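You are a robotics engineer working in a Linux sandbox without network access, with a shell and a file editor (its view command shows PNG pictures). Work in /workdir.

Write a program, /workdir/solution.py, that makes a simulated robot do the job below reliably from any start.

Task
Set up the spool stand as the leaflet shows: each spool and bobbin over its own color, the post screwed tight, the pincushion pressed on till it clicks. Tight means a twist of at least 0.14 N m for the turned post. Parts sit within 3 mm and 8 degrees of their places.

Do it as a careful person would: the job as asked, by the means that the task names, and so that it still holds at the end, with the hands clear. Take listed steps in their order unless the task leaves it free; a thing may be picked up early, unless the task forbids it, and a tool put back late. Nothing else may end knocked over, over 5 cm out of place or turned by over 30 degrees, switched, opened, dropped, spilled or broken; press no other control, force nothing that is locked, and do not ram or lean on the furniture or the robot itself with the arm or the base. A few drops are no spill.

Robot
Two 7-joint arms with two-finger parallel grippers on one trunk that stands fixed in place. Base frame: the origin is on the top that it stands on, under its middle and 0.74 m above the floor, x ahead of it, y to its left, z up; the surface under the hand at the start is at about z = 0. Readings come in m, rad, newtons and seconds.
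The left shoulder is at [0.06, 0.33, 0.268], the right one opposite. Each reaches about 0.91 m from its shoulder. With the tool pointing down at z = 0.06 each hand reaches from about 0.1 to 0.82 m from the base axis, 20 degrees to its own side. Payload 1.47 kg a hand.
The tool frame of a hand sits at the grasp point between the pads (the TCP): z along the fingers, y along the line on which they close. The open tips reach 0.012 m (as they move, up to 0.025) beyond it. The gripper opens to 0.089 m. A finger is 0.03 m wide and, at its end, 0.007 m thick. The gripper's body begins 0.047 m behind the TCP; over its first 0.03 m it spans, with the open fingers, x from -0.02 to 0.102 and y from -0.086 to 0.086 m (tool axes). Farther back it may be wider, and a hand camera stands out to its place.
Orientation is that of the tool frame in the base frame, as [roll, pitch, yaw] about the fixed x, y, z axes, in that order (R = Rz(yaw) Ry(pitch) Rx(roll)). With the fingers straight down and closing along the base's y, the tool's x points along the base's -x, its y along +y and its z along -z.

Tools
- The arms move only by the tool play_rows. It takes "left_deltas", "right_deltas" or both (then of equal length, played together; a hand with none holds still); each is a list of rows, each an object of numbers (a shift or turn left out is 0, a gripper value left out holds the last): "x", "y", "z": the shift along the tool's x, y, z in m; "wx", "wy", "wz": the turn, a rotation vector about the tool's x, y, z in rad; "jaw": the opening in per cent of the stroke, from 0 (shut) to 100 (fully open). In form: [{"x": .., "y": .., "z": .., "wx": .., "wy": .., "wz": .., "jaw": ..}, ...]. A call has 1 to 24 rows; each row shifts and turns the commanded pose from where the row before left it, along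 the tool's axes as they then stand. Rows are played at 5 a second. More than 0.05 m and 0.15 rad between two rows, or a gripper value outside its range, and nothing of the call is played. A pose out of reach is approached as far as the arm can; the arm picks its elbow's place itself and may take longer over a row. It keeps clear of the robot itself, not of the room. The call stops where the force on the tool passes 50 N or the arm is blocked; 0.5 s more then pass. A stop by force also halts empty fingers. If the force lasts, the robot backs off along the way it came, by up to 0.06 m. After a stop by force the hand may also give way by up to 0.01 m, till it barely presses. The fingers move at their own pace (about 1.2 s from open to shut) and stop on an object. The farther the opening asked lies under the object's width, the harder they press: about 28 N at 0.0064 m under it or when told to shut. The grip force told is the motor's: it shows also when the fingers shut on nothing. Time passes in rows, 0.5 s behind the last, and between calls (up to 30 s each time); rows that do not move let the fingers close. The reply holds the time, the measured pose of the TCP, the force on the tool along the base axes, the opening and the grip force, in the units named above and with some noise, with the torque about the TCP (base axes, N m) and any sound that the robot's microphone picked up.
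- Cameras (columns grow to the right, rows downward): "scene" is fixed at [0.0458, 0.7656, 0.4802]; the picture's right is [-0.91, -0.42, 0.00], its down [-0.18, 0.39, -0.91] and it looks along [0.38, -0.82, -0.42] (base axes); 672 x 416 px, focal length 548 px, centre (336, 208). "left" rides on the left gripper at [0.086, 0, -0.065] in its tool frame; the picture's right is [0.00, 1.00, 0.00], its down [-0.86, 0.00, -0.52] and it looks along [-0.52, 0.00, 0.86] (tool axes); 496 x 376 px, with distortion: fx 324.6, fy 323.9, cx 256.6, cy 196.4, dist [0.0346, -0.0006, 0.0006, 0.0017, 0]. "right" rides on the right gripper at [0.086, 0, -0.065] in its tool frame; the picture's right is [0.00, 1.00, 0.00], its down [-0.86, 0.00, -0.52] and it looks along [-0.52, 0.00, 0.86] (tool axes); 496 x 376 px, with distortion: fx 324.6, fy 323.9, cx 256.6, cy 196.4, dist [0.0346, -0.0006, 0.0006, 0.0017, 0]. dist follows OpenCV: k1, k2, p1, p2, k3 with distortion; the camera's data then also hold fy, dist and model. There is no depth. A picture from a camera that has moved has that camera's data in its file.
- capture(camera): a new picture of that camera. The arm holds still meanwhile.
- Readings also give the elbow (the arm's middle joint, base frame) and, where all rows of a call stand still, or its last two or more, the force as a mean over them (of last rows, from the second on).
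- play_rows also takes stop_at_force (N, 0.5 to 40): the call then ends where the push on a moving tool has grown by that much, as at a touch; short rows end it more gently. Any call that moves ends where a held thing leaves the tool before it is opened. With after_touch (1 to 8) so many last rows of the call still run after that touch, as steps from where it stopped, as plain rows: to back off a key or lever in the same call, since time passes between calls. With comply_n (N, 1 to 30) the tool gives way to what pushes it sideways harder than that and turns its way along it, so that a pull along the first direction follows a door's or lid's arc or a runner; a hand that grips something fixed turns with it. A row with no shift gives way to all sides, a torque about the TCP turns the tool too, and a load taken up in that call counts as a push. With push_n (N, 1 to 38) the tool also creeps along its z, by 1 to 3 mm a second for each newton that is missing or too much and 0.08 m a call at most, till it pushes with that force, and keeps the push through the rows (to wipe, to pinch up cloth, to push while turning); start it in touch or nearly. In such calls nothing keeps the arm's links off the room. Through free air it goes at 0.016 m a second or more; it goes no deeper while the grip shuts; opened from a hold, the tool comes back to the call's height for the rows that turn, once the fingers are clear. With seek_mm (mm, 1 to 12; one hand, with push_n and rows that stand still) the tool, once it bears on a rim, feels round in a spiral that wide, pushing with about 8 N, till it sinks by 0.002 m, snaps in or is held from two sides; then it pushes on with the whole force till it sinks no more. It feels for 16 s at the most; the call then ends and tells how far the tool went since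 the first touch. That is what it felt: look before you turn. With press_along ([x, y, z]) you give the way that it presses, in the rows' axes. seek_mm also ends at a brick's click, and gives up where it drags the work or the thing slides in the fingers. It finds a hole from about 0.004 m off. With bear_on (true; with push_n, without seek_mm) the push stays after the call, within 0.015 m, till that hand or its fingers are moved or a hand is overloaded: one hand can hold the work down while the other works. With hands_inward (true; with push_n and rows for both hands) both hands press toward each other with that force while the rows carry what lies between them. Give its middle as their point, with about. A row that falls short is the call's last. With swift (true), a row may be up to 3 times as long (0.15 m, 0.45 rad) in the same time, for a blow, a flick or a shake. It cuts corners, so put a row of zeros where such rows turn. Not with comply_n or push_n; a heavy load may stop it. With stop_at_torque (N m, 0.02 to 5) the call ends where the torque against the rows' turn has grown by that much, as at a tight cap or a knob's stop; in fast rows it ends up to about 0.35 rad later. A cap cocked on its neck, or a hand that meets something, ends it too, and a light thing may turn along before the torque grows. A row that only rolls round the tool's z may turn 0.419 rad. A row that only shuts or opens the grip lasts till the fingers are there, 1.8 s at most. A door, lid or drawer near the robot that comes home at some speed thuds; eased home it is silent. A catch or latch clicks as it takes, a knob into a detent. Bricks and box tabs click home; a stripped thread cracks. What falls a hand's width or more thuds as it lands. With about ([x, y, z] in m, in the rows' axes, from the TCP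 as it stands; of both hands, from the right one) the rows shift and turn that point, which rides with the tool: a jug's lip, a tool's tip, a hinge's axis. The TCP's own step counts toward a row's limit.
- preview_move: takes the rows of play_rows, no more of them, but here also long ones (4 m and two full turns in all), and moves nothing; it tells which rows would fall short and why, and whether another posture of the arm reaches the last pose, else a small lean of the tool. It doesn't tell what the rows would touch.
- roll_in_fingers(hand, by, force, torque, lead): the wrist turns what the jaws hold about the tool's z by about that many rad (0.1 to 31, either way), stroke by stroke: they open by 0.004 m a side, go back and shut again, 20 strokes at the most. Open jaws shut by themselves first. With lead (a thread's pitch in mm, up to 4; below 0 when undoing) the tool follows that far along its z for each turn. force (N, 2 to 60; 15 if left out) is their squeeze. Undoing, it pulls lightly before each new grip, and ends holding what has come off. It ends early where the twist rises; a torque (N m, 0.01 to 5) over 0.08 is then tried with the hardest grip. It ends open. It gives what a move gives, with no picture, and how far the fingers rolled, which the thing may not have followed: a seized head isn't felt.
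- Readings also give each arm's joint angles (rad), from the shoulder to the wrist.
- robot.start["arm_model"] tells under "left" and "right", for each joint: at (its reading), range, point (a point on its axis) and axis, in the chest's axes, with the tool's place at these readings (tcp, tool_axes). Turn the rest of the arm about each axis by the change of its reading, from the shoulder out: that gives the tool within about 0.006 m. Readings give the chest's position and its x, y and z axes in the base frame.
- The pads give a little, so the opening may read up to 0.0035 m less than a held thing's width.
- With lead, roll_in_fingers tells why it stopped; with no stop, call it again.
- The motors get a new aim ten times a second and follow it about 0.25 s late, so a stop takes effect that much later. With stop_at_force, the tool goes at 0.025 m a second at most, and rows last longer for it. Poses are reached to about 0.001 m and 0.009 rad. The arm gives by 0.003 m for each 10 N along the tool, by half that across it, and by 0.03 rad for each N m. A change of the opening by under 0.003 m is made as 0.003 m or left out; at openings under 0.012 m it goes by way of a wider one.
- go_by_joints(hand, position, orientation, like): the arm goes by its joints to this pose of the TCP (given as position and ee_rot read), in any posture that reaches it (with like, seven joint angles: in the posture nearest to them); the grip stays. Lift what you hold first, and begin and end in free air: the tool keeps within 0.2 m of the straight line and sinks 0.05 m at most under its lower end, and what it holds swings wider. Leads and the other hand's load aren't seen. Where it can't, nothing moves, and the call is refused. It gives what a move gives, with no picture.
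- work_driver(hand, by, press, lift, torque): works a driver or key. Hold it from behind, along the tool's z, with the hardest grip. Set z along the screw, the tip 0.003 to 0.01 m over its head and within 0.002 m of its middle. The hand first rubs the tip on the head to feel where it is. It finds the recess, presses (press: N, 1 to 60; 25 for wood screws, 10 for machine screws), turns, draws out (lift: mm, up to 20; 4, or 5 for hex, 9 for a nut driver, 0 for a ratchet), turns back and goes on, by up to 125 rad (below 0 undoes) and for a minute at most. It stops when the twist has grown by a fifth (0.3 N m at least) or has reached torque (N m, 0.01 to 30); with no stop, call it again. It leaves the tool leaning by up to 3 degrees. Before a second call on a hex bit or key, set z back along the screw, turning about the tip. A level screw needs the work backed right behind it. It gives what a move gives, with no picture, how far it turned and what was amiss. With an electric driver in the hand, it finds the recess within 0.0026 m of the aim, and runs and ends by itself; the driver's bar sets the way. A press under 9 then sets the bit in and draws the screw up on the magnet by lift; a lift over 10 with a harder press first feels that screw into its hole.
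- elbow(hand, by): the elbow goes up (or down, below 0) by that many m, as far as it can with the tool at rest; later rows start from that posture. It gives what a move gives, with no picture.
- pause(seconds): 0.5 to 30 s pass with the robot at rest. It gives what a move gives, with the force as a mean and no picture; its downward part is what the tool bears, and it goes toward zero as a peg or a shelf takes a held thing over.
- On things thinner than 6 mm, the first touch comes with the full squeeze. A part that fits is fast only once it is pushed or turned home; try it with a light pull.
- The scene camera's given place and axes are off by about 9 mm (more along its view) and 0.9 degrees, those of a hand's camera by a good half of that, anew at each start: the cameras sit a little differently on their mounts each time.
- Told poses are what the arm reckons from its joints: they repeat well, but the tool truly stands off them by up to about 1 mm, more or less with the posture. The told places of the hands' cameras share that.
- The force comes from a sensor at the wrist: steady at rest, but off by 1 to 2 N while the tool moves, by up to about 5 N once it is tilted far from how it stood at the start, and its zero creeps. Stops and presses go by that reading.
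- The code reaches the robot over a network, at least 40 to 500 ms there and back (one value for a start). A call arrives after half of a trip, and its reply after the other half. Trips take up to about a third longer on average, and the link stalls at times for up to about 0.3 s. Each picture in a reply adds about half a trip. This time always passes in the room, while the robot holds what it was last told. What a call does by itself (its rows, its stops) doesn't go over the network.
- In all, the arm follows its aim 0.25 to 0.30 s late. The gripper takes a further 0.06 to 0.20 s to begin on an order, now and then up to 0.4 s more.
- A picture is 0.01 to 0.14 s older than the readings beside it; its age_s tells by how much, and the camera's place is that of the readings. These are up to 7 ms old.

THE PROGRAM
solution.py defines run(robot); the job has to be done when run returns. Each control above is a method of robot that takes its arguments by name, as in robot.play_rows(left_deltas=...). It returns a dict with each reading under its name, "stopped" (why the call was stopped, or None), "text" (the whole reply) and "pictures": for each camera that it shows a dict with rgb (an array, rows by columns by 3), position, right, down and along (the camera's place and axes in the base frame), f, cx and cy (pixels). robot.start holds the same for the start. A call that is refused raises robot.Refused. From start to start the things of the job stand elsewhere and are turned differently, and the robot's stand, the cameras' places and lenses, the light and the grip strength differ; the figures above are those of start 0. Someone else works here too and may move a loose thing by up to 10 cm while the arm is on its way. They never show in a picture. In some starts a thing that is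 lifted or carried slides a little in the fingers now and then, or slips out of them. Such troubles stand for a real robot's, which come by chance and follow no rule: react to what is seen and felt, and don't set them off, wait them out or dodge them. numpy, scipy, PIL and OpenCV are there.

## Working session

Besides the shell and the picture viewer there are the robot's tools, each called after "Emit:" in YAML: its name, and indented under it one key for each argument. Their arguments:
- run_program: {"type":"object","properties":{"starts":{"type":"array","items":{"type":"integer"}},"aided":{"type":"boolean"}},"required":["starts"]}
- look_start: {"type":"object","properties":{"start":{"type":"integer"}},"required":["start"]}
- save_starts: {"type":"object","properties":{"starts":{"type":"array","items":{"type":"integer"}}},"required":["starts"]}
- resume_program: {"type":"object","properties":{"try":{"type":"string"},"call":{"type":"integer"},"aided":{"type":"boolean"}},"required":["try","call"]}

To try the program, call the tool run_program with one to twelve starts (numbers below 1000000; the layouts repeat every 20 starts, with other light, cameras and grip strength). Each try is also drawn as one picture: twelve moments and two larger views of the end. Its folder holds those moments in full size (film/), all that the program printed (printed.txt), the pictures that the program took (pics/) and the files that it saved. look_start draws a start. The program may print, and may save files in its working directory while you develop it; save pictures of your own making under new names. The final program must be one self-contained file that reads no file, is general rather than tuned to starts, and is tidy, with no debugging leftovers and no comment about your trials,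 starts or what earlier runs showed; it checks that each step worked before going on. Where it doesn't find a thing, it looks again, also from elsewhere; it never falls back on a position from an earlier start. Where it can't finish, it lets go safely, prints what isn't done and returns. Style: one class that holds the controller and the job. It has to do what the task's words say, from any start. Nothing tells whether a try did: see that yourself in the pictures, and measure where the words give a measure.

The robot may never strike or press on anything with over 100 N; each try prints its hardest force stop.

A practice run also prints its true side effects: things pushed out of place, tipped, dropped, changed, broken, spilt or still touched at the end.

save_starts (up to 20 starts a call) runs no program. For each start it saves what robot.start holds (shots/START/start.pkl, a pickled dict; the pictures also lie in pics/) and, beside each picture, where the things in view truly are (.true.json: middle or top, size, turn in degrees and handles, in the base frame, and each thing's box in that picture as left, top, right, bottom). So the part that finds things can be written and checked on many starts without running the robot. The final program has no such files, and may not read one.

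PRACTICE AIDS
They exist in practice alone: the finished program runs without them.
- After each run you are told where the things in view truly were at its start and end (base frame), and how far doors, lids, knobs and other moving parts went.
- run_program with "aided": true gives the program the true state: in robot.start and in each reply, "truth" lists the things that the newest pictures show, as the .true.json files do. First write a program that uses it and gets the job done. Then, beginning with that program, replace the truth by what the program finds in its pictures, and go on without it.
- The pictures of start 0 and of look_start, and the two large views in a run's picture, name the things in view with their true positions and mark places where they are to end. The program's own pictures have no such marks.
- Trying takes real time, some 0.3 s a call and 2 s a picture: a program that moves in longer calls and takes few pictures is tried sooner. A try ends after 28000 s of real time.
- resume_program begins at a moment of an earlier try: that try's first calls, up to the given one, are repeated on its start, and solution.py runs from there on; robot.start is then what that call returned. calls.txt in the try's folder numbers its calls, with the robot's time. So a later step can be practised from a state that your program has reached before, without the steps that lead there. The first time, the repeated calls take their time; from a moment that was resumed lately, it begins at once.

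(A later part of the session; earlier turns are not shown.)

```bash
cd /workdir; cat src/2_vision.py
```

```text
def white_of(pictures):
    """A camera's colour cast, from the brightest pale pixels of its pictures."""
    pixels = np.concatenate([picture["rgb"][::3, ::3].reshape(-1, 3) for picture in pictures]).astype(float)
    pixels = pixels[pixels.max(axis=1) < 252]
    palest = np.median(pixels[pixels.min(axis=1) >= np.quantile(pixels.min(axis=1), 0.92)], axis=0)
    return palest / palest.mean()


def make_camera(picture, at, axes):
    """A hand camera's told mount in the tool frame, from a picture taken at this tool pose."""
    return Record(told_at=(picture["position"] - at) @ axes, told_axes=axes.T @ told_axes(picture),
                  error=np.zeros(6), white=np.ones(3))


def shades_of(tone):
    """How much each pixel looks like each finish, from 0 to 1."""
    def over(value, width=0.05):
        return np.clip(0.5 + value / (2 * width), 0, 1)

    light = tone.mean(axis=-1) - np.quantile(tone.mean(axis=-1), 0.7)
    warm, sunny = tone[..., 0] - tone[..., 1], tone[..., 1] - tone[..., 2]
    yellow = over(sunny - 1.7 * np.maximum(warm, 0.1) - 0.115) * over(warm + 0.1)
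    red = over(warm - 0.25, 0.08) * over(0.42 * warm - sunny) * over(warm - sunny + 0.22 * light - 0.1, 0.06)
    brown = over(warm - 0.1) * (1 - red) * over(1.3 * warm - sunny) * over(-light - 0.65, 0.15)
    grey = over(0.14 - np.hypot(warm, sunny - 0.02), 0.04)
    return {"red": red, "yellow": yellow, "brown": brown,
            "blue": over(-warm - sunny - 0.18, 0.06) * over(-sunny - 0.07),
            "green": over(-warm - 0.12) * over(sunny - 0.12),
            "wood": (1 - grey) * over(warm) * over(sunny - 0.8 * warm) * (1 - yellow) * (1 - brown),
            "white": grey * over(light + 0.6, 0.15), "hole": np.full_like(warm, 0.5),
            "black": over(-light - 0.45, 0.15) * over(0.3 - np.hypot(warm, sunny))}


def make_view(picture, camera, opening):
    """A hand camera's picture, freed of distortion and colour cast."""
    lens = np.array([[picture["f"], 0, picture["cx"]], [0, picture.get("fy", picture["f"]), picture["cy"]], [0, 0, 1]])
    height, width = picture["rgb"].shape[:2]
    bend = np.asarray(picture.get("dist", np.zeros(5)), float)
    columns, rows = cv2.initUndistortRectifyMap(lens, bend, None, lens, (width, height), cv2.CV_32FC1)
    rgb = cv2.remap((picture["rgb"] / camera.white).astype(np.float32), columns, rows, cv2.INTER_CUBIC,
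                    borderMode=cv2.BORDER_REPLICATE)
    rgb = np.maximum(cv2.GaussianBlur(rgb, (0, 0), 0.7), 0)
    axes = told_axes(picture) @ camera.told_axes.T
    view = Record(lens=lens, rgb=rgb, shade=shades_of(np.log(rgb + 8)), opening=opening, tool_axes=axes,
                  contrast=2 * rgb - 1.4 * rgb.mean(axis=-1, keepdims=True),
                  tool_at=picture["position"] - axes @ camera.told_at,
                  framed=(columns > 2) & (columns < width - 3) & (rows > 2) & (rows < height - 3))
    place_view(view, camera)
    return view


def told_axes(picture):
    return Rotation.from_matrix(np.column_stack([picture[key] for key in ("right", "down", "along")])).as_matrix()


def camera_pose(view, camera, error):
    """Where a view was taken from, if the camera sits off its told mount by `error`."""
    return (view.tool_at + view.tool_axes @ (camera.told_at + error[:3]),
            view.tool_axes @ turn(error[3:]) @ camera.told_axes)


def place_view(view, camera):
    """Give a view the camera's calibrated pose, and blank out the fingers."""
    view.at, view.axes = camera_pose(view, camera, camera.error)
    view.yaw = np.arctan2(-view.axes[1, 2], -view.axes[0, 2])
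    view.clear = view.framed.astype(np.float32)
    fingers = [view.tool_at + finger_corners(view.opening, side) @ view.tool_axes.T for side in (-1, 1)]
    view.clear = without(view, fingers).clear


def without(view, things, spared=()):
    """A view with these things hidden, save where spared ones are. Each is given as points that its outline encloses."""
    hidden = np.zeros_like(view.clear)
    for value, group in ((1.0, things), (0.0, spared)):
        for points in group:
            points = points[(points - view.at) @ view.axes[:, 2] > 0.01]
            if len(points) >= 3:
                outline = cv2.convexHull(np.clip(project(view, points), -4000, 4000).astype(np.int32))
                cv2.fillConvexPoly(hidden, outline, value)
                cv2.polylines(hidden, [outline], True, value, 4 if value else 10)
    return Record(**{**vars(view), "clear": view.clear * (1 - hidden)})


def project(view, points, pose=None):
    at, axes = pose or (view.at, view.axes)
    seen = (points - at) @ (axes @ view.lens.T)
    return seen[..., :2] / np.maximum(seen[..., 2:], 1e-3)


def rays(view, pixels):
    return np.concatenate([pixels, np.ones_like(pixels[..., :1])], axis=-1) @ (view.axes @ np.linalg.inv(view.lens)).T


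def on_level(view, pixels, height):
    """Where the lines of sight through these pixels meet a level plane."""
    way = rays(view, np.asarray(pixels, float))
    return view.at + way * ((height - view.at[2]) / np.minimum(way[..., 2], -0.05))[..., None]


def sample(image, pixels):
    """An image's values at rows of pixel places; 0 outside of it."""
    return cv2.remap(image, pixels.astype(np.float32), None, cv2.INTER_LINEAR)


def blobs(view, colour, height):
    """The patches of a colour, each with its pixel, its place at that height and its true area."""
    mask = (view.shade[colour] * view.clear > 0.5).astype(np.uint8)
    mask = cv2.morphologyEx(mask, cv2.MORPH_OPEN, np.ones((3, 3), np.uint8))
    mask = cv2.morphologyEx(mask, cv2.MORPH_CLOSE, cv2.getStructuringElement(cv2.MORPH_ELLIPSE, (7, 7)))
    _, _, stats, middles = cv2.connectedComponentsWithStats(mask)
    found = []
    for size, pixel in zip(stats[1:, cv2.CC_STAT_AREA], middles[1:]):
        at = on_level(view, pixel, height)
        found.append(Record(pixel=pixel, at=at, area=size * ((at - view.at) @ view.axes[:, 2] / view.lens[0, 0]) ** 2))
    return found


def edge_offsets(image, pixels, normals, reach):
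    """How far along each normal the strongest near edge lies, and how strong it is."""
    steps = np.arange(-reach - 1, reach + 1.01, 0.25)
    profile = sample(image, pixels[:, None] + normals[:, None] * steps[:, None])
    drop, steps = profile[:, :-8] - profile[:, 8:], steps[4:-4]
    drop = np.linalg.norm(drop, axis=-1) if drop.ndim == 3 else drop
    peak = np.argmax(drop * (1 - 0.5 * (steps / reach) ** 2), axis=1)
    strength = drop[np.arange(len(peak)), peak]
    weight = np.maximum(drop - 0.7 * strength[:, None], 0) * (np.abs(steps - steps[peak, None]) < 1.3)
    summit = strength >= np.maximum(*(drop[np.arange(len(peak)), np.clip(peak + k, 0, len(steps) - 1)] for k in (-3, 3)))
    inside = (peak > 0) & (peak < len(steps) - 1) & (summit | (reach > 4))
    return weight @ steps / (weight.sum(axis=1) + 1e-9), np.maximum(strength, 0) * inside


def pad_places(base):
    """The middles of the base's pads, in the order of COLOURS."""
    angles = base.yaw + base.order * np.arange(3) * 2 * np.pi / 3
    return base.at + PAD_RING * heading(angles) + PAD_TOP * UP


def seat_on(base, part):
    """Where a part's middle is on the finished stand."""
    on_pin = part.kind in ("spool", "bobbin")
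    foot = pad_places(base)[COLOURS.index(part.colour)] - PAD_TOP * UP if on_pin else base.at
    return foot + KINDS[part.kind].seat * UP


def spot_base(view):
    """The base as one view shows it: three pads of the right size and spacing on a black disc."""
    def is_pad(blob):
        return 0.45 < blob.area / (np.pi * PAD_RADIUS ** 2) < 1.7

    best = None
    for pads in product(*(filter(is_pad, blobs(view, colour, PAD_TOP)) for colour in COLOURS)):
        places = np.array([pad.at for pad in pads])
        spokes = places - places.mean(axis=0)
        if np.abs(np.linalg.norm(spokes, axis=1) - PAD_RING).max() > 0.008:
            continue
        order = np.sign(np.cross(spokes[0], spokes[1])[2])
        yaw = np.angle(np.sum((spokes[:, 0] + 1j * spokes[:, 1]) * np.exp(-2j * np.pi / 3 * order * np.arange(3))))
        between = places.mean(axis=0) - spokes * np.linspace(0.3, 1.35, 8)[:, None, None]
        pixels = project(view, between)
        plain = 1 - np.mean(sum(sample(view.shade[finish], pixels) for finish in ("wood", *COLOURS)))
        if plain > 0.6 and (best is None or plain > best.plain):
            best = Record(at=places.mean(axis=0) * [1, 1, 0], yaw=yaw, order=order, plain=plain,
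                          pixels=np.array([pad.pixel for pad in pads]))
    return best


def pad_rims(base, swell=0.0):
    ring = (PAD_RADIUS + swell) * heading(np.linspace(0, 2 * np.pi, 48, endpoint=False))
    return pad_places(base)[:, None] + ring


def measure_rims(view, pixels, reach):
    """The pads' edges near their expected pixels: where they are, their normals and their weights."""
    red, green, blue = np.moveaxis(view.rgb, -1, 0)
    tangents = np.roll(pixels, -1, axis=1) - np.roll(pixels, 1, axis=1)
    normals = unit(tangents[..., ::-1] * [1, -1])
    normals *= np.sign(np.sum(normals * (pixels - pixels.mean(axis=1, keepdims=True)), axis=-1, keepdims=True))
    offsets, strength = np.moveaxis([edge_offsets(contrast, *rim, reach) for contrast, *rim in
                                     zip((red - green, (red + green) / 2 - blue, blue - red), pixels, normals)], 1, 0)
    usual = np.maximum(np.quantile(strength, 0.75, axis=1, keepdims=True), 6.0)
    return pixels + normals * offsets[..., None], normals, (strength > 0.5 * usual) * sample(view.clear, pixels)


def moved_base(base, x, y, round_it, z=0.0):
    return Record(at=base.at + [x, y, z], yaw=base.yaw + round_it / PAD_RING, order=base.order)


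def fit_base(view, base):
    """The base as its pads' edges show it in one view, with the shares of them `seen` and `matched`."""
    def pixels(x):
        return project(view, pad_rims(moved_base(base, *x), EDGE_SWELL))

    def misses(x):
        return np.sum((pixels(x) - edge) * normal, axis=-1)

    x = np.zeros(4)
    for reach in (7, 3, 2):
        edge, normal, weight = measure_rims(view, pixels(x), reach)
        x = least_squares(lambda x: np.append(misses(x) * weight, (x + [0, 0, 0, base.at[2]]) * [300, 300, 300, 1500]),
                          x, loss="cauchy", f_scale=reach / 3, x_scale=1e-3).x
    seen = sample(view.clear, pixels(x))
    found = moved_base(base, *x)
    found.seen, found.matched = seen.mean(), np.sum(weight * (np.abs(misses(x)) < 1)) / (seen.sum() + 1)
    return found


def calibrate(views, camera):
    """Find how a camera truly sits, from its views of the base. Gives the base, and whether the fit is good."""
    spotted = [(view, seen) for view, seen in ((view, spot_base(view)) for view in views) if seen]
    if not spotted:
        raise RuntimeError("the base isn't in view")
    base = spotted[-1][1]
    spotted = [(view, seen) for view, seen in spotted if np.linalg.norm(seen.at - base.at) < 0.03]
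    spread = np.array([0.007] * 3 + [0.012] * 3)

    def middle_misfit(x):
        return np.concatenate([(project(view, pad_places(moved_base(base, *x[6:9])), camera_pose(view, camera, x[:6]))
                                - seen.pixels).ravel() for view, seen in spotted] + [x[:6] / spread])

    def rim_pixels(view, x):
        return project(view, pad_rims(moved_base(base, *x[6:9]), x[9]), camera_pose(view, camera, x[:6]))

    def rim_misfit(x):
        return np.concatenate([(np.sum((rim_pixels(view, x) - edge) * normal, axis=-1) * weight)[weight > 0]
                               for (view, _), (edge, normal, weight) in zip(spotted, rims)] + [x[:6] / spread])

    x = least_squares(middle_misfit, np.zeros(10), loss="soft_l1", x_scale=1e-3).x
    for reach in (6, 3, 2):
        rims = [measure_rims(view, rim_pixels(view, x), reach) for view, _ in spotted]
        fit = least_squares(rim_misfit, x, loss="cauchy", f_scale=reach / 3, x_scale=1e-3)
        x = fit.x
    camera.error = x[:6]
    return moved_base(base, *x[6:9]), len(spotted) >= 4 and np.median(np.abs(fit.fun)) < 0.5


def paleness_map(views, height):
    """The table from above in 2 mm cells: up to 1 where it is white at this height, down to -1 where wood."""
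    grid = np.stack([*np.meshgrid(np.arange(0, 0.8, 0.002), np.arange(-0.7, 0.7, 0.002), indexing="ij"),
                     np.full((400, 700), height)], axis=-1)
    total, weight = np.zeros((2, 400, 700), np.float32)
    for view in views:
        pixels = project(view, grid)
        total += sample((view.shade["white"] - view.shade["wood"]) * view.clear, pixels)
        weight += sample(view.clear, pixels)
    return Record(grid=grid, pale=total / np.maximum(weight, 1))


def find_sheet(chart, size, yaws, open_behind=False):
    """The white rectangle of this size with wood round it, taken out of the chart once found."""
    def template(x, y):
        outside = np.maximum(np.abs(x) - size[0] / 2, np.abs(y) - size[1] / 2)
        border = (outside > 0) & (outside < 0.012) & ~(open_behind & (x > 0.03 - size[0] / 2))
        return (outside <= 0) * np.where(outside > -0.012, 1.0, 0.25) - border

    def local(points, yaw):
        return points @ heading(yaw), points @ heading(yaw + np.pi / 2)

    def match(yaw, pale, cells):
        reach = int((np.hypot(*size) / 2 + 0.015) / 0.002 / cells)
        window = np.moveaxis(np.mgrid[-reach:reach + 1, -reach:reach + 1, 0:1][..., 0], 0, -1) * 0.002 * cells
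        kernel = template(*local(window, yaw)).astype(np.float32)
        places = chart.grid[::cells, ::cells]
        score = cv2.filter2D(pale, -1, kernel, borderType=cv2.BORDER_CONSTANT) / np.abs(kernel).sum()
        score -= 2 * np.maximum(places[..., 0] - 0.6, 0)
        return score.max(), yaw, places[np.unravel_index(score.argmax(), score.shape)]

    rough = max((match(yaw, cv2.blur(chart.pale, (3, 3))[::3, ::3], 3) for yaw in yaws), key=lambda found: found[0])
    score, yaw, at = max((match(rough[1] + step, chart.pale, 1) for step in np.linspace(-0.06, 0.06, 9)),
                         key=lambda found: found[0])
    x, y = local(chart.grid - at, yaw)
    chart.pale[(np.abs(x) < size[0] / 2 + 0.01) & (np.abs(y) < size[1] / 2 + 0.01)] = 0
    return Record(at=at * [1, 1, 0], yaw=yaw, size=size, score=score)


def surface(part, at=None, axis=None):
    """Points on a part's surface."""
    at, axis = (part.at, part.axis) if at is None else (at, axis)
    return at + KINDS[part.kind].coarse.edges @ frame_about(axis).T


def in_front(points, part, view):
    """Whether the thing with these points may cover a part in a view, as it isn't behind it."""
    thing_depth, part_depth = (np.median(np.linalg.norm(a - view.at, axis=1)) for a in (points, surface(part)))
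    return thing_depth < part_depth + 0.004


def likeness(part, views, places, axes):
    """For each pose of a part: how much of its colour the views show there, and how much they should."""
    shape = KINDS[part.kind].coarse
    frames = frame_about(axes).swapaxes(1, 2)
    points, areas = places[:, None] + shape.faces @ frames, shape.area @ frames
    size = np.linalg.norm(shape.area, axis=1)
    shown, due = np.zeros((2, len(places)))
    for view in views:
        facing = np.sum(areas * unit(view.at - points), axis=-1)
        pixels = project(view, points)
        weight = facing * np.clip((facing / size - 0.22) / 0.3, 0, 1) * sample(view.clear, pixels)
        for finish in set(shape.finish) - {"hole"}:
            faces = shape.finish == finish
            match = 2 * sample(view.shade[part.colour if finish == "own" else finish], pixels[:, faces]) - 1
            worth = 0.25 if finish == "wood" else 1.0
            shown += np.sum(weight[:, faces] * np.minimum(match, worth), axis=1)
            due += np.sum(weight[:, faces], axis=1) * worth
    return shown, due


def shows(part, view):
    """Whether the colours in a view don't speak against a part being where it is thought to be."""
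    shown, due = likeness(part, [view], part.at[None], part.axis[None])
    return shown[0] > -0.3 * due[0] or due[0] < 0.5 * KINDS[part.kind].half * KINDS[part.kind].radius


def has_shifted(part, view):
    """Whether the colours in a view fit a part much better a little way from where it is thought to be."""
    shifts = grid_points(*[np.arange(-4, 5) * 0.006] * 2, (0.0,))
    shown, due = likeness(part, [view], part.at + shifts, np.tile(part.axis, (len(shifts), 1)))
    return shown.max() - max(shown[len(shifts) // 2], 0) > 0.35 * due.max()


def evolve(rate, guesses, vary):
    """Improve rows of guesses by ever smaller random changes, and give the best row."""
    scores = rate(guesses)
    for step in range(12):
        keep = np.argsort(-scores)[:max(4, int(64 * 0.72 ** step))]
        brood = vary(np.repeat(guesses[keep], 200 // len(keep), axis=0), 0.8 ** step)
        families = np.concatenate([guesses[keep, None], brood.reshape(len(keep), -1, guesses.shape[1])], axis=1)
        scores = np.column_stack([scores[keep], rate(brood).reshape(len(keep), -1)])
        guesses, scores = families[np.arange(len(keep)), scores.argmax(axis=1)], scores.max(axis=1)
    return guesses[scores.argmax()]


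def match_base(view, base, seated, spread):
    """The base's rough pose within `spread` of its last one, by its colours and those of the parts seated on it."""
    chance, middle = np.random.default_rng(0), Record(at=np.zeros(3), yaw=0.0, order=base.order)
    top = grid_points(*[np.arange(-0.066, 0.07, 0.006)] * 2, (PAD_TOP,))
    top = top[np.linalg.norm(top[:, :2], axis=1) < BASE_RADIUS - 0.002]
    from_pads = np.linalg.norm(top - pad_places(middle)[:, None], axis=-1)
    covered = [COLOURS.index(part.colour) for part in seated if part.kind == "spool"]
    bare = np.all(from_pads[covered] > KINDS["spool"].radius, axis=0)
    plain = 1 - sum(view.shade[finish] for finish in ("wood", "white", *COLOURS))
    patches = [(view.shade[colour], top[bare & (apart < PAD_RADIUS)]) for colour, apart in zip(COLOURS, from_pads)]
    patches.append((plain, top[from_pads.min(axis=0) > PAD_RADIUS]))
    cell = 0.006 ** 2 * unit(view.at - base.at)[2]

    def rate(rows):
        def placed(points):
            return base.at + rows[:, None] * [1, 1, 0] + points @ turn(-(base.yaw + rows[:, 2:] / PAD_RING) * UP)

        score = sum(cell * sample((2 * shade - 1) * view.clear, project(view, placed(points))).sum(axis=1)
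                    for shade, points in patches if len(points))
        return score + sum(likeness(part, [view], placed(seat_on(middle, part)[None])[:, 0], np.tile(UP, (len(rows), 1)))[0]
                           for part in seated)

    guesses = chance.uniform(-spread, spread, size=(int(100 + 600000 * spread ** 2), 3))
    best = evolve(rate, guesses, lambda rows, scale: rows + chance.normal(size=rows.shape) * scale * min(spread / 3, 0.01))
    return moved_base(base, *best)


def resting_guess(part, views, seed, tilt, highest):
    """The pose of about this tilt, resting near `seed` and at most so high, that best matches a part's colours."""
    shape, chance = KINDS[part.kind], np.random.default_rng(0)
    axes = np.sin(tilt) * heading(np.arange(32) * np.pi / 16) + np.cos(tilt) * UP
    sway = 0.2 * (np.sin(tilt) > 0.1)

    def rate(rows):
        return likeness(part, views, rows[:, :3], rows[:, 3:])[0]

    def vary(rows, scale):
        places = rows[:, :3] + chance.normal(size=(len(rows), 3)) * scale * 0.22 * max(shape.radius, shape.half)
        new_axes = unit(rows[:, 3:] + chance.normal(size=places.shape) * scale * sway * [1, 1, 0.4])
        places[:, 2] = np.clip(places[:, 2], hang(part.kind, new_axes), hang(part.kind, new_axes) + highest)
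        return np.hstack([places, new_axes])

    best = evolve(rate, vary(np.hstack([np.tile(seed, (len(axes), 1)), axes]), 1.0), vary)
    return Record(at=best[:3], axis=best[3:], shown=rate(best[None])[0])


def measure_part(part, views, seed, highest, hops=10):
    """The pose of a part that rests near `seed`: the best fit from each way that it can lie."""
    guesses = [resting_guess(part, views, seed, tilt, highest) for tilt in np.radians(KINDS[part.kind].tilts)]
    most = max(guess.shown for guess in guesses)
    guesses = [guess for guess in guesses if guess.shown >= min(most, 0.6 * most)]
    if part.kind == "post":
        guesses += [Record(at=guess.at - 0.008 * guess.axis, axis=-guess.axis) for guess in guesses]
    guesses += [] if part.at is None else [part]
    return settle(part, views, best_fit(part, views, guesses, resting(part, highest), hops), highest)


def resting(part, highest, rise=None):
    """Misfits for a part that sinks into the table, lies above `highest`, or whose axis lacks this rise."""
    def prior(at, axis):
        low = at[2] - hang(part.kind, axis)
        askew = [] if rise is None else axis[:2] if abs(rise) == 1 else [axis[2] - rise]
        return np.append(np.divide(askew, 0.001), (low - np.clip(low, 0, highest)) / 0.0002)
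    return prior


def settle(part, views, fit, highest):
    """Make exact a fit that nearly stands or lies flat, or that leans a little and is hardly the better for it."""
    for tilt, flip in product(np.radians(KINDS[part.kind].flat), (1, -1)[:1 + KINDS[part.kind].reversible]):
        lean = abs(angle_between(flip * fit.axis, UP) - tilt)
        if lean < 0.3:
            axis = np.sin(tilt) * unit(flip * fit.axis * [1, 1, 0]) + np.cos(tilt) * UP
            exact = fit_outline(part, views, Record(at=fit.at, axis=axis), resting(part, highest, np.cos(tilt)))
            if lean < 0.14 or exact.merit > 0.8 * fit.merit:
                return exact
    return fit


def fit_held(part, view, hold):
    """Where a part sits between the pads, in the tool frame: as it was thought to, or slid down and swung round.

    One view tells little about depth, so each guess is only let move the way that the part can slide.
    """
    def refine(start, start_axis, sway):
        def prior(new_at, new_axis):
            return np.append((new_at - start) @ ways.T / [0.0005, 0.00003, 0.0003], (new_axis - start_axis) / sway)

        fit = fit_outline(part, [view], Record(at=start, axis=start_axis), prior)
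        fit.merit -= 0.12 * (np.linalg.norm(fit.at - at) > 0.004) + 0.12 * (sway > 0.001)
        return fit

    closing, pivot = view.tool_axes[:, 1], view.tool_at + view.tool_axes[:, 2] * (tip_reach(view.opening) - 0.008)
    at, axis = view.tool_at + view.tool_axes @ hold.at, view.tool_axes @ hold.axis
    down = unit(closing * closing[2] - UP)
    ways, slides = np.array([down, np.cross(down, closing), closing]), np.arange(-0.003, 0.04, 0.002)[:, None] * down
    swings = turn(np.radians(np.arange(-96, 97, 6))[:, None] * closing)
    places = (pivot + swings @ (at - pivot) + slides[:, None]).reshape(-1, 3)
    axes = np.tile(swings @ axis, (len(slides), 1))
    fits = [refine(at + slide, axis, 0.001) for slide in slides]
    fits += [refine(places[k], axes[k], 0.01) for k in np.argsort(-likeness(part, [view], places, axes)[0])[:6]]
    fit = max(fits, key=lambda fit: fit.merit)
    fit.at, fit.axis = (fit.at - view.tool_at) @ view.tool_axes, unit(fit.axis @ view.tool_axes * [1, 0, 1])
    return fit


def search_part(part, views, highest_at):
    """The best fit of a part among all patches of its colour on the table, or None."""
    shape, seeds = KINDS[part.kind], []
    patches = [blob for view in views for blob in blobs(view, part.colour, shape.radius + 0.004)
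               if 0.03 < blob.area / (4 * shape.half * shape.radius) < 3
               and 0.0 < blob.at[0] < 0.75 and abs(blob.at[1]) < 0.65]
    for blob in sorted(patches, key=lambda blob: abs(np.log(blob.area / (3 * shape.half * shape.radius)))):
        if all(np.linalg.norm(blob.at - seed) > shape.radius for seed in seeds):
            seeds.append(blob.at)
    fits = []
    for seed in seeds[:8]:
        near = [view for view in views if sample(view.clear, project(view, seed + heading(np.arange(6.0))[None] * 0.012)).any()]
        if near:
            fits.append(measure_part(part, near, seed, highest_at(seed), hops=3))
    return max((fit for fit in fits if fit.share > 0.1), key=lambda fit: fit.merit, default=None)


def best_fit(part, views, guesses, prior, hops=10):
    """The best outline fit from these guesses, tried again from poses round about it."""
    chance = np.random.default_rng(0)
    best = max((fit_outline(part, views, guess, prior) for guess in guesses), key=lambda fit: fit.merit)
    for _ in range(hops):
        hop = Record(at=best.at + chance.normal(size=3) * 0.13 * KINDS[part.kind].radius,
                     axis=unit(best.axis + chance.normal(size=3) * min(0.003 / KINDS[part.kind].half, 0.3)))
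        best = max(best, fit_outline(part, views, hop, prior), key=lambda fit: fit.merit)
    return best


def contour(kind, view, at, axis):
    """The edges of a part that a view can see: their points and directions, in the part's own axes."""
    shape, frame = KINDS[kind].fine, frame_about(axis)
    way = unit((view.at - at) @ frame - shape.edges)
    one, other = np.sum(shape.one_side * way, axis=1), np.sum(shape.other_side * way, axis=1)
    drawn = (one * other < 0) | shape.crease & (np.maximum(one, other) > 0.1)
    sight = shape.edges[drawn, None] + way[drawn, None] * np.geomspace(0.001, 0.09, 20)[:, None]
    depth = np.minimum(girth(kind, sight[..., 2]) - np.linalg.norm(sight[..., :2], axis=-1),
                       KINDS[kind].half - np.abs(sight[..., 2]))
    drawn[drawn] = depth.max(axis=1) < 0.0002
    return shape.edges[drawn], shape.run[drawn]


def mark_edges(kind, view, at, axis, reach):
    """The picture's edges next to a part's expected ones, each with its weight."""
    points, runs = (a @ frame_about(axis).T for a in contour(kind, view, at, axis))
    pixels = project(view, at + points)
    normals = unit((project(view, at + points + runs) - pixels)[:, ::-1] * [1, -1])
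    offsets, strength = edge_offsets(view.contrast, pixels, normals, reach)
    strength /= sample(view.rgb, pixels[None])[0].mean(axis=1) + 15
    length = np.linalg.norm(np.cross(runs, unit(view.at - at)), axis=1) / 0.003
    visible = sample(view.clear, pixels[None])[0] * length
    return Record(view=view, points=points, edge=pixels + normals * offsets[:, None], normals=normals,
                  length=length.sum(), visible=visible.sum(), weight=visible * np.clip(strength / 0.15 - 0.2, 0, 1))


def fit_outline(part, views, guess, prior):
    """Move a guess of a part's pose till its edges lie on the pictures' edges.

    `prior(at, axis)` gives further misfits. With the pose come, for each view, the share of the
    outline that is `seen` and the share of that which is `matched`; then the `share` of the part
    that has its colour, and a `merit` that sums these up.
    """
    def misses(mark, x):
        points = at + x[:3] + mark.points @ turn(frame_about(axis)[:, :2] @ x[3:]).T
        return np.sum((project(mark.view, points) - mark.edge) * mark.normals, axis=1)

    def moved(x):
        return at + x[:3], turn(frame_about(axis)[:, :2] @ x[3:]) @ axis

    def misfit(x):
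        return np.concatenate([misses(mark, x) * np.sqrt(mark.weight) for mark in marks]
                              + [prior(*moved(x)), x * [300, 300, 300, 4, 4]])

    def forgiving_edges(z):
        """Cauchy's loss with its two derivatives for the edges, plain squares for the rest."""
        on_edge = np.arange(len(z)) < sum(len(mark.weight) for mark in marks)
        return np.where(on_edge, [np.log1p(z), 1 / (1 + z), -1 / (1 + z) ** 2], [z, np.ones_like(z), np.zeros_like(z)])

    at, axis = guess.at, guess.axis
    for reach in (4, 3, 2, 2):
        marks = [mark_edges(part.kind, view, at, axis, reach) for view in views]
        x = least_squares(misfit, np.zeros(5), loss=forgiving_edges, f_scale=reach / 3,
                          x_scale=[1e-3] * 3 + [0.05] * 2, max_nfev=6).x
        matched = np.array([np.sum(mark.weight / (1 + (misses(mark, x) / 1.2) ** 4)) for mark in marks])
        at, axis = moved(x)
    length, visible = np.array([(mark.length, mark.visible + 1e-6) for mark in marks]).T
    shown, due = likeness(part, views, at[None], axis[None])
    share = shown[0] / (due[0] + 1e-9)
    return Record(at=at, axis=axis, seen=visible / length, matched=matched / visible, share=share,
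                  merit=(matched.sum() + 0.25 * share * visible.sum()) / (visible.sum() + 0.3 * length.mean()))


def leaflet_axes(leaflet):
    """The sheet's axes as columns: into it, along its foot, and up its face."""
    return turn(leaflet.yaw * UP) @ turn([0.0, LEAFLET_LEAN, 0.0])


def leaflet_face(leaflet):
    """Points all over the leaflet's printed face."""
    along, up = np.meshgrid(np.linspace(-0.5, 0.5, 15) * LEAFLET_WIDTH, np.linspace(0, LEAFLET_LENGTH, 12))
    return leaflet.at + np.column_stack([0 * up.ravel(), along.ravel(), up.ravel()]) @ leaflet_axes(leaflet).T


def find_furniture(views):
    """The boards and the leaflet, whose place is the middle of its foot."""
    chart = paleness_map(views, 0.75 * BOARD_TOP)
    boards = [find_sheet(chart, size, np.arange(0, np.pi, 0.09)) for size in BOARD_SIZES]
    leaflet = find_sheet(chart, (0.04, LEAFLET_WIDTH), np.arange(-0.7, 0.7, 0.07), open_behind=True)
    leaflet.at = leaflet.at - 0.018 * heading(leaflet.yaw)
    return boards, leaflet
```

```bash
cd /workdir; cat src/3_space.py
```

```text
def make_arm(start, hand):
    """An arm's joints and tool as they stand at the readings `rest`. `spent` lists tool poses not to be used again."""
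    model, chest, axes = start["arm_model"][hand], np.array(start["chest position"]), np.array(start["chest axes"])
    return Record(rest=np.array(model["at"]), limits=np.array(model["range"]), spent=[],
                  points=chest + model["point"] @ axes, axes=unit(model["axis"] @ axes), tcp=chest + model["tcp"] @ axes,
                  tool_axes=Rotation.from_matrix((model["tool_axes"] @ axes).T).as_matrix())


def forward(arm, joints):
    """For rows of joint angles: the tool's place and axes, and the joints' points and axes."""
    rotation, shift = np.eye(3), np.zeros((len(joints), 3))
    points, axes = [], []
    for point, axis, angle in zip(arm.points, arm.axes, (joints - arm.rest).T):
        after = rotation @ turn(angle[:, None] * axis)
        points.append(rotation @ point + shift)
        axes.append(after @ axis)
        rotation, shift = after, points[-1] - after @ point
    return rotation @ arm.tcp + shift, rotation @ arm.tool_axes, np.stack(points, 1), np.stack(axes, 1)


def strain(joints):
    """How awkward these postures are. A wrist that is straight or bent backward counts extra."""
    return np.sum(((joints - EASY_POSTURE) * POSTURE_WEIGHTS) ** 2, axis=-1) + np.clip(1.2 - 4 * joints[..., 5], 0, 2)


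def joint_bounds(arm):
    return np.maximum(arm.limits[:, 0] + 0.15, -MOST_BEND), np.minimum(arm.limits[:, 1] - 0.15, MOST_BEND)


def inverse(arm, places, axes, joints, rounds=40):
    """Joint angles near `joints` that put the tool at these poses, and whether they do."""
    low, high = joint_bounds(arm)
    for step in range(rounds):
        at, now, points, joint_axes = forward(arm, joints)
        error = np.hstack([places - at, 0.3 * Rotation.from_matrix(axes @ now.swapaxes(1, 2)).as_rotvec()])[..., None]
        slopes = np.concatenate([np.cross(joint_axes, at[:, None] - points), 0.3 * joint_axes], axis=-1)
        ease = ((EASY_POSTURE - joints) * POSTURE_WEIGHTS ** 2 * 0.3 * (step < rounds - 15))[..., None]
        slopes = slopes * ~((joints <= low) | (joints >= high))[..., None] if step % 2 else slopes
        change = ease + slopes @ np.linalg.solve(slopes.swapaxes(1, 2) @ slopes + 1e-4 * np.eye(6),
                                                 error - slopes.swapaxes(1, 2) @ ease)
        change = change[..., 0] * 0.4 / np.maximum(np.abs(change).max(axis=1), 0.4)
        joints = np.clip(joints + change, low, high)
    return joints, np.linalg.norm(error[..., 0], axis=1) < 3e-4


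def hand_balls(opening):
    """Balls (x, y, z, radius) in the tool frame that stand for the hand at this opening."""
    tip, across = tip_reach(opening), np.linspace(-0.015, 0.015, 5)
    finger = [(x, opening / 2 + y, tip - z, radius) for x in across for y, z, radius in (
        (0, 0, 0), (0.007, 0, 0), (0, 0.006, 0), (0.007, 0.006, 0), (0, 0.013, 0), (0.013, 0.011, 0),
        (0, 0.025, 0), (0.014, 0.022, 0.001))]
    finger += [(x, opening / 2 + y, tip - z, radius) for x in (-0.008, 0.008) for y, z, radius in (
        (0.008, 0.036, 0.011), (0.018, 0.048, 0.013), (0.028, 0.062, 0.016), (0.026, 0.078, 0.017))]
    body = [(grid_points((-0.01, 0.01), np.linspace(-0.04, 0.04, 6), (-0.06,)), 0.015),
            (grid_points((-0.02, 0.02), np.linspace(-0.036, 0.036, 4), (-0.088, -0.115, -0.145)), 0.023),
            (grid_points((-0.04,), (0,), (-0.092, -0.112)), 0.021),
            (grid_points((0.086, 0.099), (-0.007, 0.007), (-0.077, -0.09)), 0.016),
            (np.array([(0.07, 0, -0.1), (0.05, 0, -0.112)]), 0.015),
            (grid_points((0,), (0,), (-0.175, -0.205, -0.235, -0.255)), 0.048)]
    return np.vstack([finger, np.multiply(finger, [1, -1, 1, 1])]
                     + [np.column_stack([points, np.full(len(points), radius)]) for points, radius in body])


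def working_balls(width, spare):
    """The hand with its jaws `spare` wider than a part, and its fingers' ends when shut on that."""
    shut = hand_balls(width)
    return np.vstack([hand_balls(width + spare), shut[shut[:, 3] < 0.002]])


def held_balls(part, hold):
    """Points on a held part, as balls in the tool frame."""
    return np.pad(surface(part, hold.at, hold.axis)[::3], ((0, 0), (0, 1)))


def carried(balls, places, axes):
    """Balls in the tool frame, brought to each of these tool poses."""
    middles = places[:, None] + balls[:, :3] @ axes.swapaxes(1, 2)
    return np.concatenate([middles, np.broadcast_to(balls[:, 3:], middles[..., :1].shape)], axis=-1)


def shoulder_housing(points, axes):
    """The two ends of the housing that stands out beside the shoulder, from the joints."""
    end = points[:, 1] + 0.08 * axes[:, 1]
    return end, end + 0.1 * unit(points[:, 2] - points[:, 1])


def arm_balls(points, axes):
    """Balls that stand for the upper arm, and those for the forearm and wrist, from the joints."""
    def string(first, last, count, radius):
        middles = first[:, None] + (last - first)[:, None] * np.linspace(0, 1, count)[:, None]
        return np.pad(middles, ((0, 0), (0, 0), (0, 1)), constant_values=radius)

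    shoulder, elbow, wrist = points[:, 1], points[:, 3], points[:, 4]
    bend = wrist + 0.18 * axes[:, 4] * np.sign(np.sum((elbow - wrist) * axes[:, 4], axis=1, keepdims=True))
    upper = [string(*shoulder_housing(points, axes), 2, 0.06), string(shoulder, points[:, 2], 6, 0.06),
             string(elbow - 0.04 * axes[:, 3], elbow + 0.04 * axes[:, 3], 2, 0.06)]
    lower = [string(elbow, bend, 4, 0.06), string(bend, wrist, 5, 0.05),
             string(wrist - 0.035 * axes[:, 5], wrist + 0.035 * axes[:, 5], 2, 0.05)]
    return np.concatenate(upper, axis=1), np.concatenate(lower, axis=1)


def solid(at, half, axes=np.eye(3), margin=0.0):
    """A box with three half sizes, or a cylinder with a radius and a half length, to keep `margin` away from."""
    return Record(at=np.asarray(at, float), half=np.array(half), axes=axes, margin=margin)


def rod(first, last, radius, margin):
    first, last = np.asarray(first, float), np.asarray(last, float)
    return solid((first + last) / 2, (radius, np.linalg.norm(last - first) / 2), frame_about(unit(last - first)), margin)


# The room beside and behind the table, and the mast between the arms.
ROOM_AND_MAST = [solid((0, 1.56, 0), (2, 1, 0.4), margin=0.002), solid((0, -1.62, 0), (2, 1, 0.4), margin=0.002),
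                 solid((-1.2, 0, 0), (1, 2, 0.4), margin=0.002), solid((-0.02, 0, 0), (0.1, 0.05, 0.125), margin=0.008),
                 rod((0, 0, 0.1), (-0.18, 0, 0.95), 0.025, 0.01)]


def part_solid(part, margin):
    shape = KINDS[part.kind]
    return solid(part.at, (shape.radius, shape.half), frame_about(part.axis), margin)


def distance(thing, points):
    local = np.abs((points - thing.at) @ thing.axes)
    if len(thing.half) == 2:
        local = np.stack([np.hypot(local[..., 0], local[..., 1]), local[..., 2]], axis=-1)
    beyond = local - thing.half
    return np.linalg.norm(np.maximum(beyond, 0), axis=-1) + np.minimum(beyond.max(axis=-1), 0) - thing.margin


def clearance(things, balls, enough=0.03):
    """The least room between each row of balls and these solids, up to `enough`."""
    room = np.full(len(balls), enough)
    middle = balls[..., :3].mean(axis=0)
    spread = np.max(np.linalg.norm(balls[..., :3] - middle, axis=-1) + balls[..., 3], axis=0)
    for thing in things:
        near = distance(thing, middle) - spread < enough
        if near.any():
            room = np.minimum(room, np.min(distance(thing, balls[:, near, :3]) - balls[:, near, 3], axis=1))
    return room


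def body_clearance(arm, joints, load, things):
    """The least room that a whole arm has in these postures, among solids and from itself."""
    places, axes, points, joint_axes = forward(arm, joints)
    upper, lower = arm_balls(points, joint_axes)
    hand = carried(load, places, axes)
    stout = hand[:, load[:, 3] > 0.01, None]
    gaps = np.linalg.norm(stout[..., :3] - upper[:, None, :, :3], axis=-1) - stout[..., 3] - upper[:, None, :, 3]
    outer = np.concatenate([lower[:, 3:], hand], axis=1)
    own = np.minimum(gaps.min(axis=(1, 2)), clearance([pillar(arm)], outer)) + 0.008
    return np.minimum(own, clearance(things, np.concatenate([upper[:, 5:], lower[:, :3], outer], axis=1)))


def pillar(arm):
    return rod(arm.points[0] * [1, 1, 0], arm.points[0] + 0.04 * UP, 0.065, 0.005)


def arm_solids(arm, joints, margin):
    """A resting arm with its hand, as solids for the other arm to avoid."""
    (at,), (axes,), points, joint_axes = forward(arm, joints[None])
    (housing,), (housing_end,) = shoulder_housing(points, joint_axes)
    return [pillar(arm), rod(housing, housing_end, 0.0, 0.07 + margin),
            rod(points[0, 1], points[0, 2], 0.1, margin), rod(points[0, 3], points[0, 4], 0.09, margin),
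            solid(at + axes @ [0.025, 0, -0.14], (0.09, 0.09, 0.165), axes, margin)]


def postures(arm, places, axes, load, things, least):
    """For each tool pose the easiest posture with `least` room, and its strain; infinite where there is none."""
    seeds = np.array([EASY_POSTURE + [0, 0, 0, 0, wrist, 0, roll] for wrist, roll in product((0, -1.2, 1.2), (-2, 0, 2))])
    joints, reached = inverse(arm, np.repeat(places, len(seeds), axis=0), np.repeat(axes, len(seeds), axis=0),
                              np.tile(seeds, (len(places), 1)))
    if reached.any():
        reached[reached] = body_clearance(arm, joints[reached], load, things) >= least
    cost = np.where(reached, strain(joints), np.inf).reshape(len(places), -1)
    return joints.reshape(len(places), -1, 7)[np.arange(len(places)), cost.argmin(axis=1)], cost.min(axis=1)


def raised(arm, joints, lifts):
    """The postures that lift the tool straight up by these heights, as far as that can be done."""
    places, axes, _, _ = forward(arm, joints[None])
    found = [joints]
    for lift in lifts[1:]:
        (higher,), (reached,) = inverse(arm, places + lift * UP, axes, found[-1][None], rounds=15)
        if not reached or np.abs(higher - found[-1]).max() > 0.5 or np.abs(higher - joints).max() > 1.0:
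            break
        found.append(higher)
    return np.array(found)


def sweep(first, last, spacing):
    """Postures along an even turn of all joints, about `spacing` rad apart, and how far along each lies."""
    length = np.abs((last - first) * [1, 1, 1, 1, 0.8, 0.8, 0.4]).max()
    steps = np.linspace(0, 1, 3 + int(length / spacing))
    return first + steps[:, None] * (last - first), steps * length


def is_open_way(arm, first, last, load, things):
    """Whether an even turn of all joints keeps clear. Only next to a tight end may it be as tight as there."""
    for spacing in (0.15, 0.025):
        rows, along = sweep(first, last, spacing)
        room = body_clearance(arm, rows, load, things)
        due = np.minimum(room[0] + 0.04 * along, room[-1] + 0.04 * along[::-1]) - 0.002
        if np.any(room < np.minimum(due, TRAVEL_ROOM)):
            return False
    return True


def branch_out(arm, tree, toward, load, things):
    """Lengthen the nearest of a tree's ways toward a posture while the room lasts. Tells whether it got there."""
    way = min(tree, key=lambda way: np.sum((way[-1] - toward) ** 2))
    rows, _ = sweep(way[-1], toward, 0.03)
    least, count = min(body_clearance(arm, rows[:1], load, things)[0] - 0.0003, TRAVEL_ROOM), 0
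    while count < len(rows):
        blocked = np.flatnonzero(body_clearance(arm, rows[count:count + 16], load, things) < least)
        if blocked.size:
            tree += [way + [rows[count + blocked[0] - 3]]] if count + blocked[0] > 4 else []
            return False
        count += 16
    tree.append(way + [toward])
    return True


def roundabout_way(arm, first, last, load, things):
    """The postures of a way round what is between two postures, from random trees grown at both; or None."""
    chance, trees = np.random.default_rng(), ([[first]], [[last]])
    for step in range(600):
        grown, other = trees[step % 2], trees[1 - step % 2]
        near = grown[chance.integers(len(grown))][-1]
        aim = near + chance.uniform() * (EASY_POSTURE - near + chance.normal(size=7) * 0.8)
        size = len(grown)
        branch_out(arm, grown, np.clip(aim, *joint_bounds(arm)), load, things)
        if len(grown) > size and branch_out(arm, other, grown[-1][-1], load, things):
            way, short = trees[0][-1] + trees[1][-1][-2::-1], [0]
            while short[-1] < len(way) - 1:
                short.append(next((k for k in range(len(way) - 1, short[-1] + 1, -1)
                                   if is_open_way(arm, way[short[-1]], way[k], load, things)), short[-1] + 1))
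            return [way[k] for k in short]
    return None


def in_pieces(arm, first, last):
    """The postures that cut an even turn of all joints into pieces in which the tool goes nearly straight."""
    steps = np.linspace(0, 1, 11)[:, None]
    places = forward(arm, first + steps * (last - first))[0]
    if (np.linalg.norm(places - places[0] - steps * (places[-1] - places[0]), axis=1).max() < 0.14
            and places[:, 2].min() > min(places[0, 2], places[-1, 2]) - 0.03):
        return [last]
    return in_pieces(arm, first, (first + last) / 2) + in_pieces(arm, (first + last) / 2, last)


def find_way(arm, first, last, load, things):
    """A way between two postures: how far to lift the tool first, and the postures to pass from there; or None."""
    def roomy(rows):
        room = body_clearance(arm, rows, load, things)
        return np.flatnonzero(room >= min(TRAVEL_ROOM, room.max() - 0.002))

    lifts = (0.0, 0.025, 0.05, 0.08, 0.115, 0.155, 0.2)
    starts, ends = raised(arm, first, lifts), raised(arm, last, lifts)
    pairs = sorted(product(roomy(starts), roomy(ends)), key=sum)
    for i, j in pairs:
        if is_open_way(arm, starts[i], ends[j], load, things):
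            return lifts[i], in_pieces(arm, starts[i], ends[j])

    i, j = pairs[len(pairs) // 2]
    way = roundabout_way(arm, starts[i], ends[j], load, things)
    return way and (lifts[i], [piece for a, b in zip(way, way[1:]) for piece in in_pieces(arm, a, b)])


def is_end_hold(hold_axis):
    """Whether a part with this axis in the tool frame is held by its flat ends, not round its girth."""
    return abs(hold_axis[1]) > 0.5


def across(hold_axis):
    """The tool's axis that stands square to a held part's."""
    return np.eye(3)[0 if is_end_hold(hold_axis) else 1]


def tool_poses(hold_at, hold_axis, at, axis, sideways):
    """The tool's places and axes, if it holds a part so, the part is there, and `across` it points `sideways`."""
    def frame(first, second):
        first, second = np.broadcast_arrays(first, second)
        second = unit(second - first * np.sum(first * second, axis=-1, keepdims=True))
        return np.stack([first, second, np.cross(first, second)], axis=-1)

    axes = frame(axis, sideways) @ frame(hold_axis, across(hold_axis)).T
    return at - (axes @ hold_at[..., None])[..., 0], axes


def rate_holds(part, stretch, tilt, straight=False):
    """The ways a stretch of a part can sit between the pads, by slant and offset, with costs for an end at this tilt.

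    A `straight` hold has the part along the tool's z, to be screwed or pressed on.
    """
    shape = KINDS[part.kind]
    first, last, wanted = np.divide(stretch, 1e3)
    slants = np.radians([0.0] if straight else np.arange(-180, 180, 7.5))
    offsets = grid_points([0.0] if straight else np.arange(-0.012, 0.0121, 0.003), (0,), np.arange(-0.009, 0.0151, 0.0015))
    tip = tip_reach(2 * shape.radius)
    axis = np.column_stack([np.sin(slants), 0 * slants, -np.cos(slants)])[:, None]
    at = [0, 0, tip] + offsets * [1, 1, -1] - axis * (first + last) / 2

    touch = at[:, :, None] + axis[:, :, None] * np.linspace(first, last, 15)[:, None]
    inside = np.minimum(0.015 - np.abs(touch[..., 0]), np.minimum(tip - touch[..., 2], touch[..., 2] - tip + 0.026))
    grip = np.clip(inside / shape.bite, 0, 1).mean(axis=-1) * (last - first) / wanted

    body = hand_balls(2 * shape.radius)
    body = body[body[:, 2] < -0.055]
    to_body = body[:, :3] - at[:, :, None]
    nearest = axis[:, :, None] * np.clip(np.sum(to_body * axis[:, :, None], axis=-1), -shape.half, shape.half)[..., None]
    apart = np.min(np.linalg.norm(to_body - nearest, axis=-1) - body[:, 3], axis=-1) > shape.radius + 0.003

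    leans = np.angle(np.exp(1j * (slants[:, None] + [tilt, -tilt])))
    lean = leans[np.arange(len(slants)), np.abs(leans).argmin(axis=1)]
    up = np.column_stack([np.sin(lean), 0 * lean, -np.cos(lean)])[:, None]
    finger_low = np.minimum(*(np.sum(([x, 0, tip] - at) * up, axis=-1) for x in (-0.015, 0.015)))
    overhang = np.maximum(FLOOR_ROOM - hang(part.kind, [0, 0, np.cos(tilt)]) - finger_low, 0)

    cost = (4 * np.maximum(1 - grip, 0) + 1.3 * lean[:, None] ** 2 + overhang / 0.005
            + 2000 * offsets[:, 0] ** 2 + 10 * np.abs(offsets[:, 2] - (0.0135 if straight else 0.003)))
    usable = (grip > 0.45) & apart & (overhang <= shape.drops[-1]) & (np.abs(lean) < 1.45)[:, None]
    return Record(at=at, axis=axis[:, 0], cost=np.where(usable, cost, np.inf),
                  width=2 * girth(part.kind, np.linspace(first, last, 30)).max())


def end_holds(part):
    """The ways a part that lies flat can sit between the pads with its ends, with their costs."""
    shape = KINDS[part.kind]
    offsets = grid_points(np.arange(-0.009, 0.0091, 0.003), (0,), np.arange(-0.003, shape.radius - FLOOR_ROOM, 0.0015))
    cost = 1.5 + 5000 * offsets[:, 0] ** 2 + 100 * np.abs(offsets[:, 2] - 0.005)
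    return Record(at=([0, 0, tip_reach(2 * shape.half)] + offsets * [1, 1, -1])[None], axis=np.eye(3)[1:2], cost=cost[None],
                  width=2 * shape.half)


def column_room(balls, places, axes, rise, things):
    """The least room for the hand at these poses and on the way straight up from them."""
    lifts = np.append(np.arange(0, min(rise, 0.04), 0.008), np.arange(0.04, rise + 0.01, 0.015))
    low = carried(balls, places, axes)
    return np.min([clearance(things, low + [0, 0, lift, 0]) for lift in lifts], axis=0)


def grasp_options(arm, part, holds, spare, things):
    """The grasps that this arm can make with its jaws `spare` wider than the part, best first."""
    balls = working_balls(holds.width, spare)
    tips = balls[(balls[:, 2] > 0.0) & np.isin(np.abs(balls[:, 0]), (0, 0.015))]
    options = []
    for side, slant in product((1, -1)[:1 + KINDS[part.kind].reversible], range(len(holds.axis))):
        usable = np.flatnonzero(np.isfinite(holds.cost[slant]))
        closings = heading(np.arange(24) * np.pi / 12) @ frame_about(part.axis).T
        places, axes = tool_poses(holds.at[slant, usable, None], holds.axis[slant], part.at, side * part.axis, closings)
        facing = (axes[:, 2, 2] < -0.4) & (np.abs(closings[:, 2]) < 0.72)
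        if not usable.size or not facing.any():
            continue
        places, axes = places[:, facing], axes[facing]
        room = clearance(things, carried(tips, places.reshape(-1, 3), np.tile(axes, (len(usable), 1, 1))))
        cost = holds.cost[slant, usable, None] + np.where(room > 0, np.exp(-np.abs(room) / 0.001), np.inf).reshape(len(usable), -1)
        for k, best in enumerate(cost.argmin(axis=0)):
            if np.isfinite(cost[best, k]):
                options.append(Record(
                    at=places[best, k], axes=axes[k], side=side, opening=holds.width + spare,
                    hold=Record(at=holds.at[slant, usable[best]], axis=holds.axis[slant], width=holds.width),
                    cost=cost[best, k] + 0.6 * np.arccos(min(-axes[k, 2, 2], 1)) ** 2 + 3 * axes[k, 2, 1] ** 2))
    return reachable(arm, sorted(options, key=lambda option: option.cost)[:400], balls, HOVER, things)


def distrust(arm, pose):
    """A cost for a tool pose that is much like spent ones."""
    return sum(2 * np.exp(-np.sum((pose.at - spent.at) ** 2) / 0.04 ** 2 - np.sum((pose.axes - spent.axes) ** 2) / 0.3)
               for spent in arm.spent)


def reachable(arm, options, balls, rise, things):
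    """Those tool poses that the arm can come down to from `rise` above, with their postures, best first."""
    def poses():
        return np.array([option.at for option in options]), np.array([option.axes for option in options])

    if options:
        for option, room in zip(options, column_room(balls, *poses(), rise, things)):
            loose = [thing for thing in things if thing.margin > FLOOR_ROOM]
            beside = clearance(loose, carried(balls, option.at[None], option.axes[None]))[0] if room > 0 else 0.0
            option.cost += np.exp(-beside / 0.005) + distrust(arm, option) if room > 0 else np.inf
        options = sorted((option for option in options if np.isfinite(option.cost)), key=lambda option: option.cost)[:150]
    if not options:
        return []
    places, axes = poses()
    low, effort = postures(arm, places, axes, balls, things, 0.0)
    high, reached = inverse(arm, places + rise * UP, axes, low, rounds=15)
    reached &= (body_clearance(arm, high, balls, things) > 0) & (np.abs(high - low).max(axis=1) < 0.7)
    for option, joints, cost in zip(options, high, np.where(reached, effort, np.inf)):
        option.joints, option.cost = joints, option.cost + 0.6 * cost
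    return sorted((option for option in options if np.isfinite(option.cost)), key=lambda option: option.cost)


def best_placing(arm, part, hold, goals, things):
    """The best way to bring a part that is held so to one of these goals, or None."""
    balls = working_balls(hold.width, 0.008)
    yaws = np.tile(np.arange(24) * np.pi / 12, 2)
    closings = heading(yaws + np.repeat([np.pi / 2, -np.pi / 2], 24))
    for goal in goals:
        count = 48 if goal.tilt else 24
        ways = (np.sin(goal.tilt) * heading(yaws) + np.cos(goal.tilt) * UP)[:count]
        places, axes = tool_poses(hold.at, hold.axis, goal.at, ways, closings[:count])
        laid = goal.tilt and not KINDS[part.kind].reversible
        costs = hindrance(arm, goal.at, ways, things) if laid else np.zeros(count)
        for drop in KINDS[part.kind].drops:
            options = [Record(at=at + drop * UP, axes=frame, goal=goal, way=way, drop=drop, cost=drop / 0.005 + cost)
                       for at, frame, way, cost in zip(places, axes, ways, costs) if frame[2, 2] < -0.1]
            options = reachable(arm, options, balls, goal.rise - drop, things)
            if options:
                return options[0]
    return None


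def hindrance(arm, at, ways, things):
    """A cost for laying a part down with its top these ways, as the next grasp needs room on that side."""
    inward = np.maximum(ways @ unit((arm.points[0] - at) * [1, 1, 0]), 0)
    hand = at * [1, 1, 0] + 0.1 * UP + ways[:, None] * [1, 1, 0] * np.array([[0.05], [0.1], [0.15]])
    return 4 * inward + 50 * (0.03 - clearance(things, np.pad(hand, ((0, 0), (0, 0), (0, 1)), constant_values=0.05)))


def viewpoints(camera, target, reach, yaws, elevations, aside):
    """Tool poses whose camera sees `target` from these directions, `aside` of the picture's middle."""
    level = np.arcsin(camera.told_axes[2, 2])
    axes = np.array([pointing_down(yaw, level - elevation) for yaw, elevation in zip(yaws, elevations)])
    return target - axes @ (camera.told_at + camera.told_axes @ [*aside, reach]), axes
```

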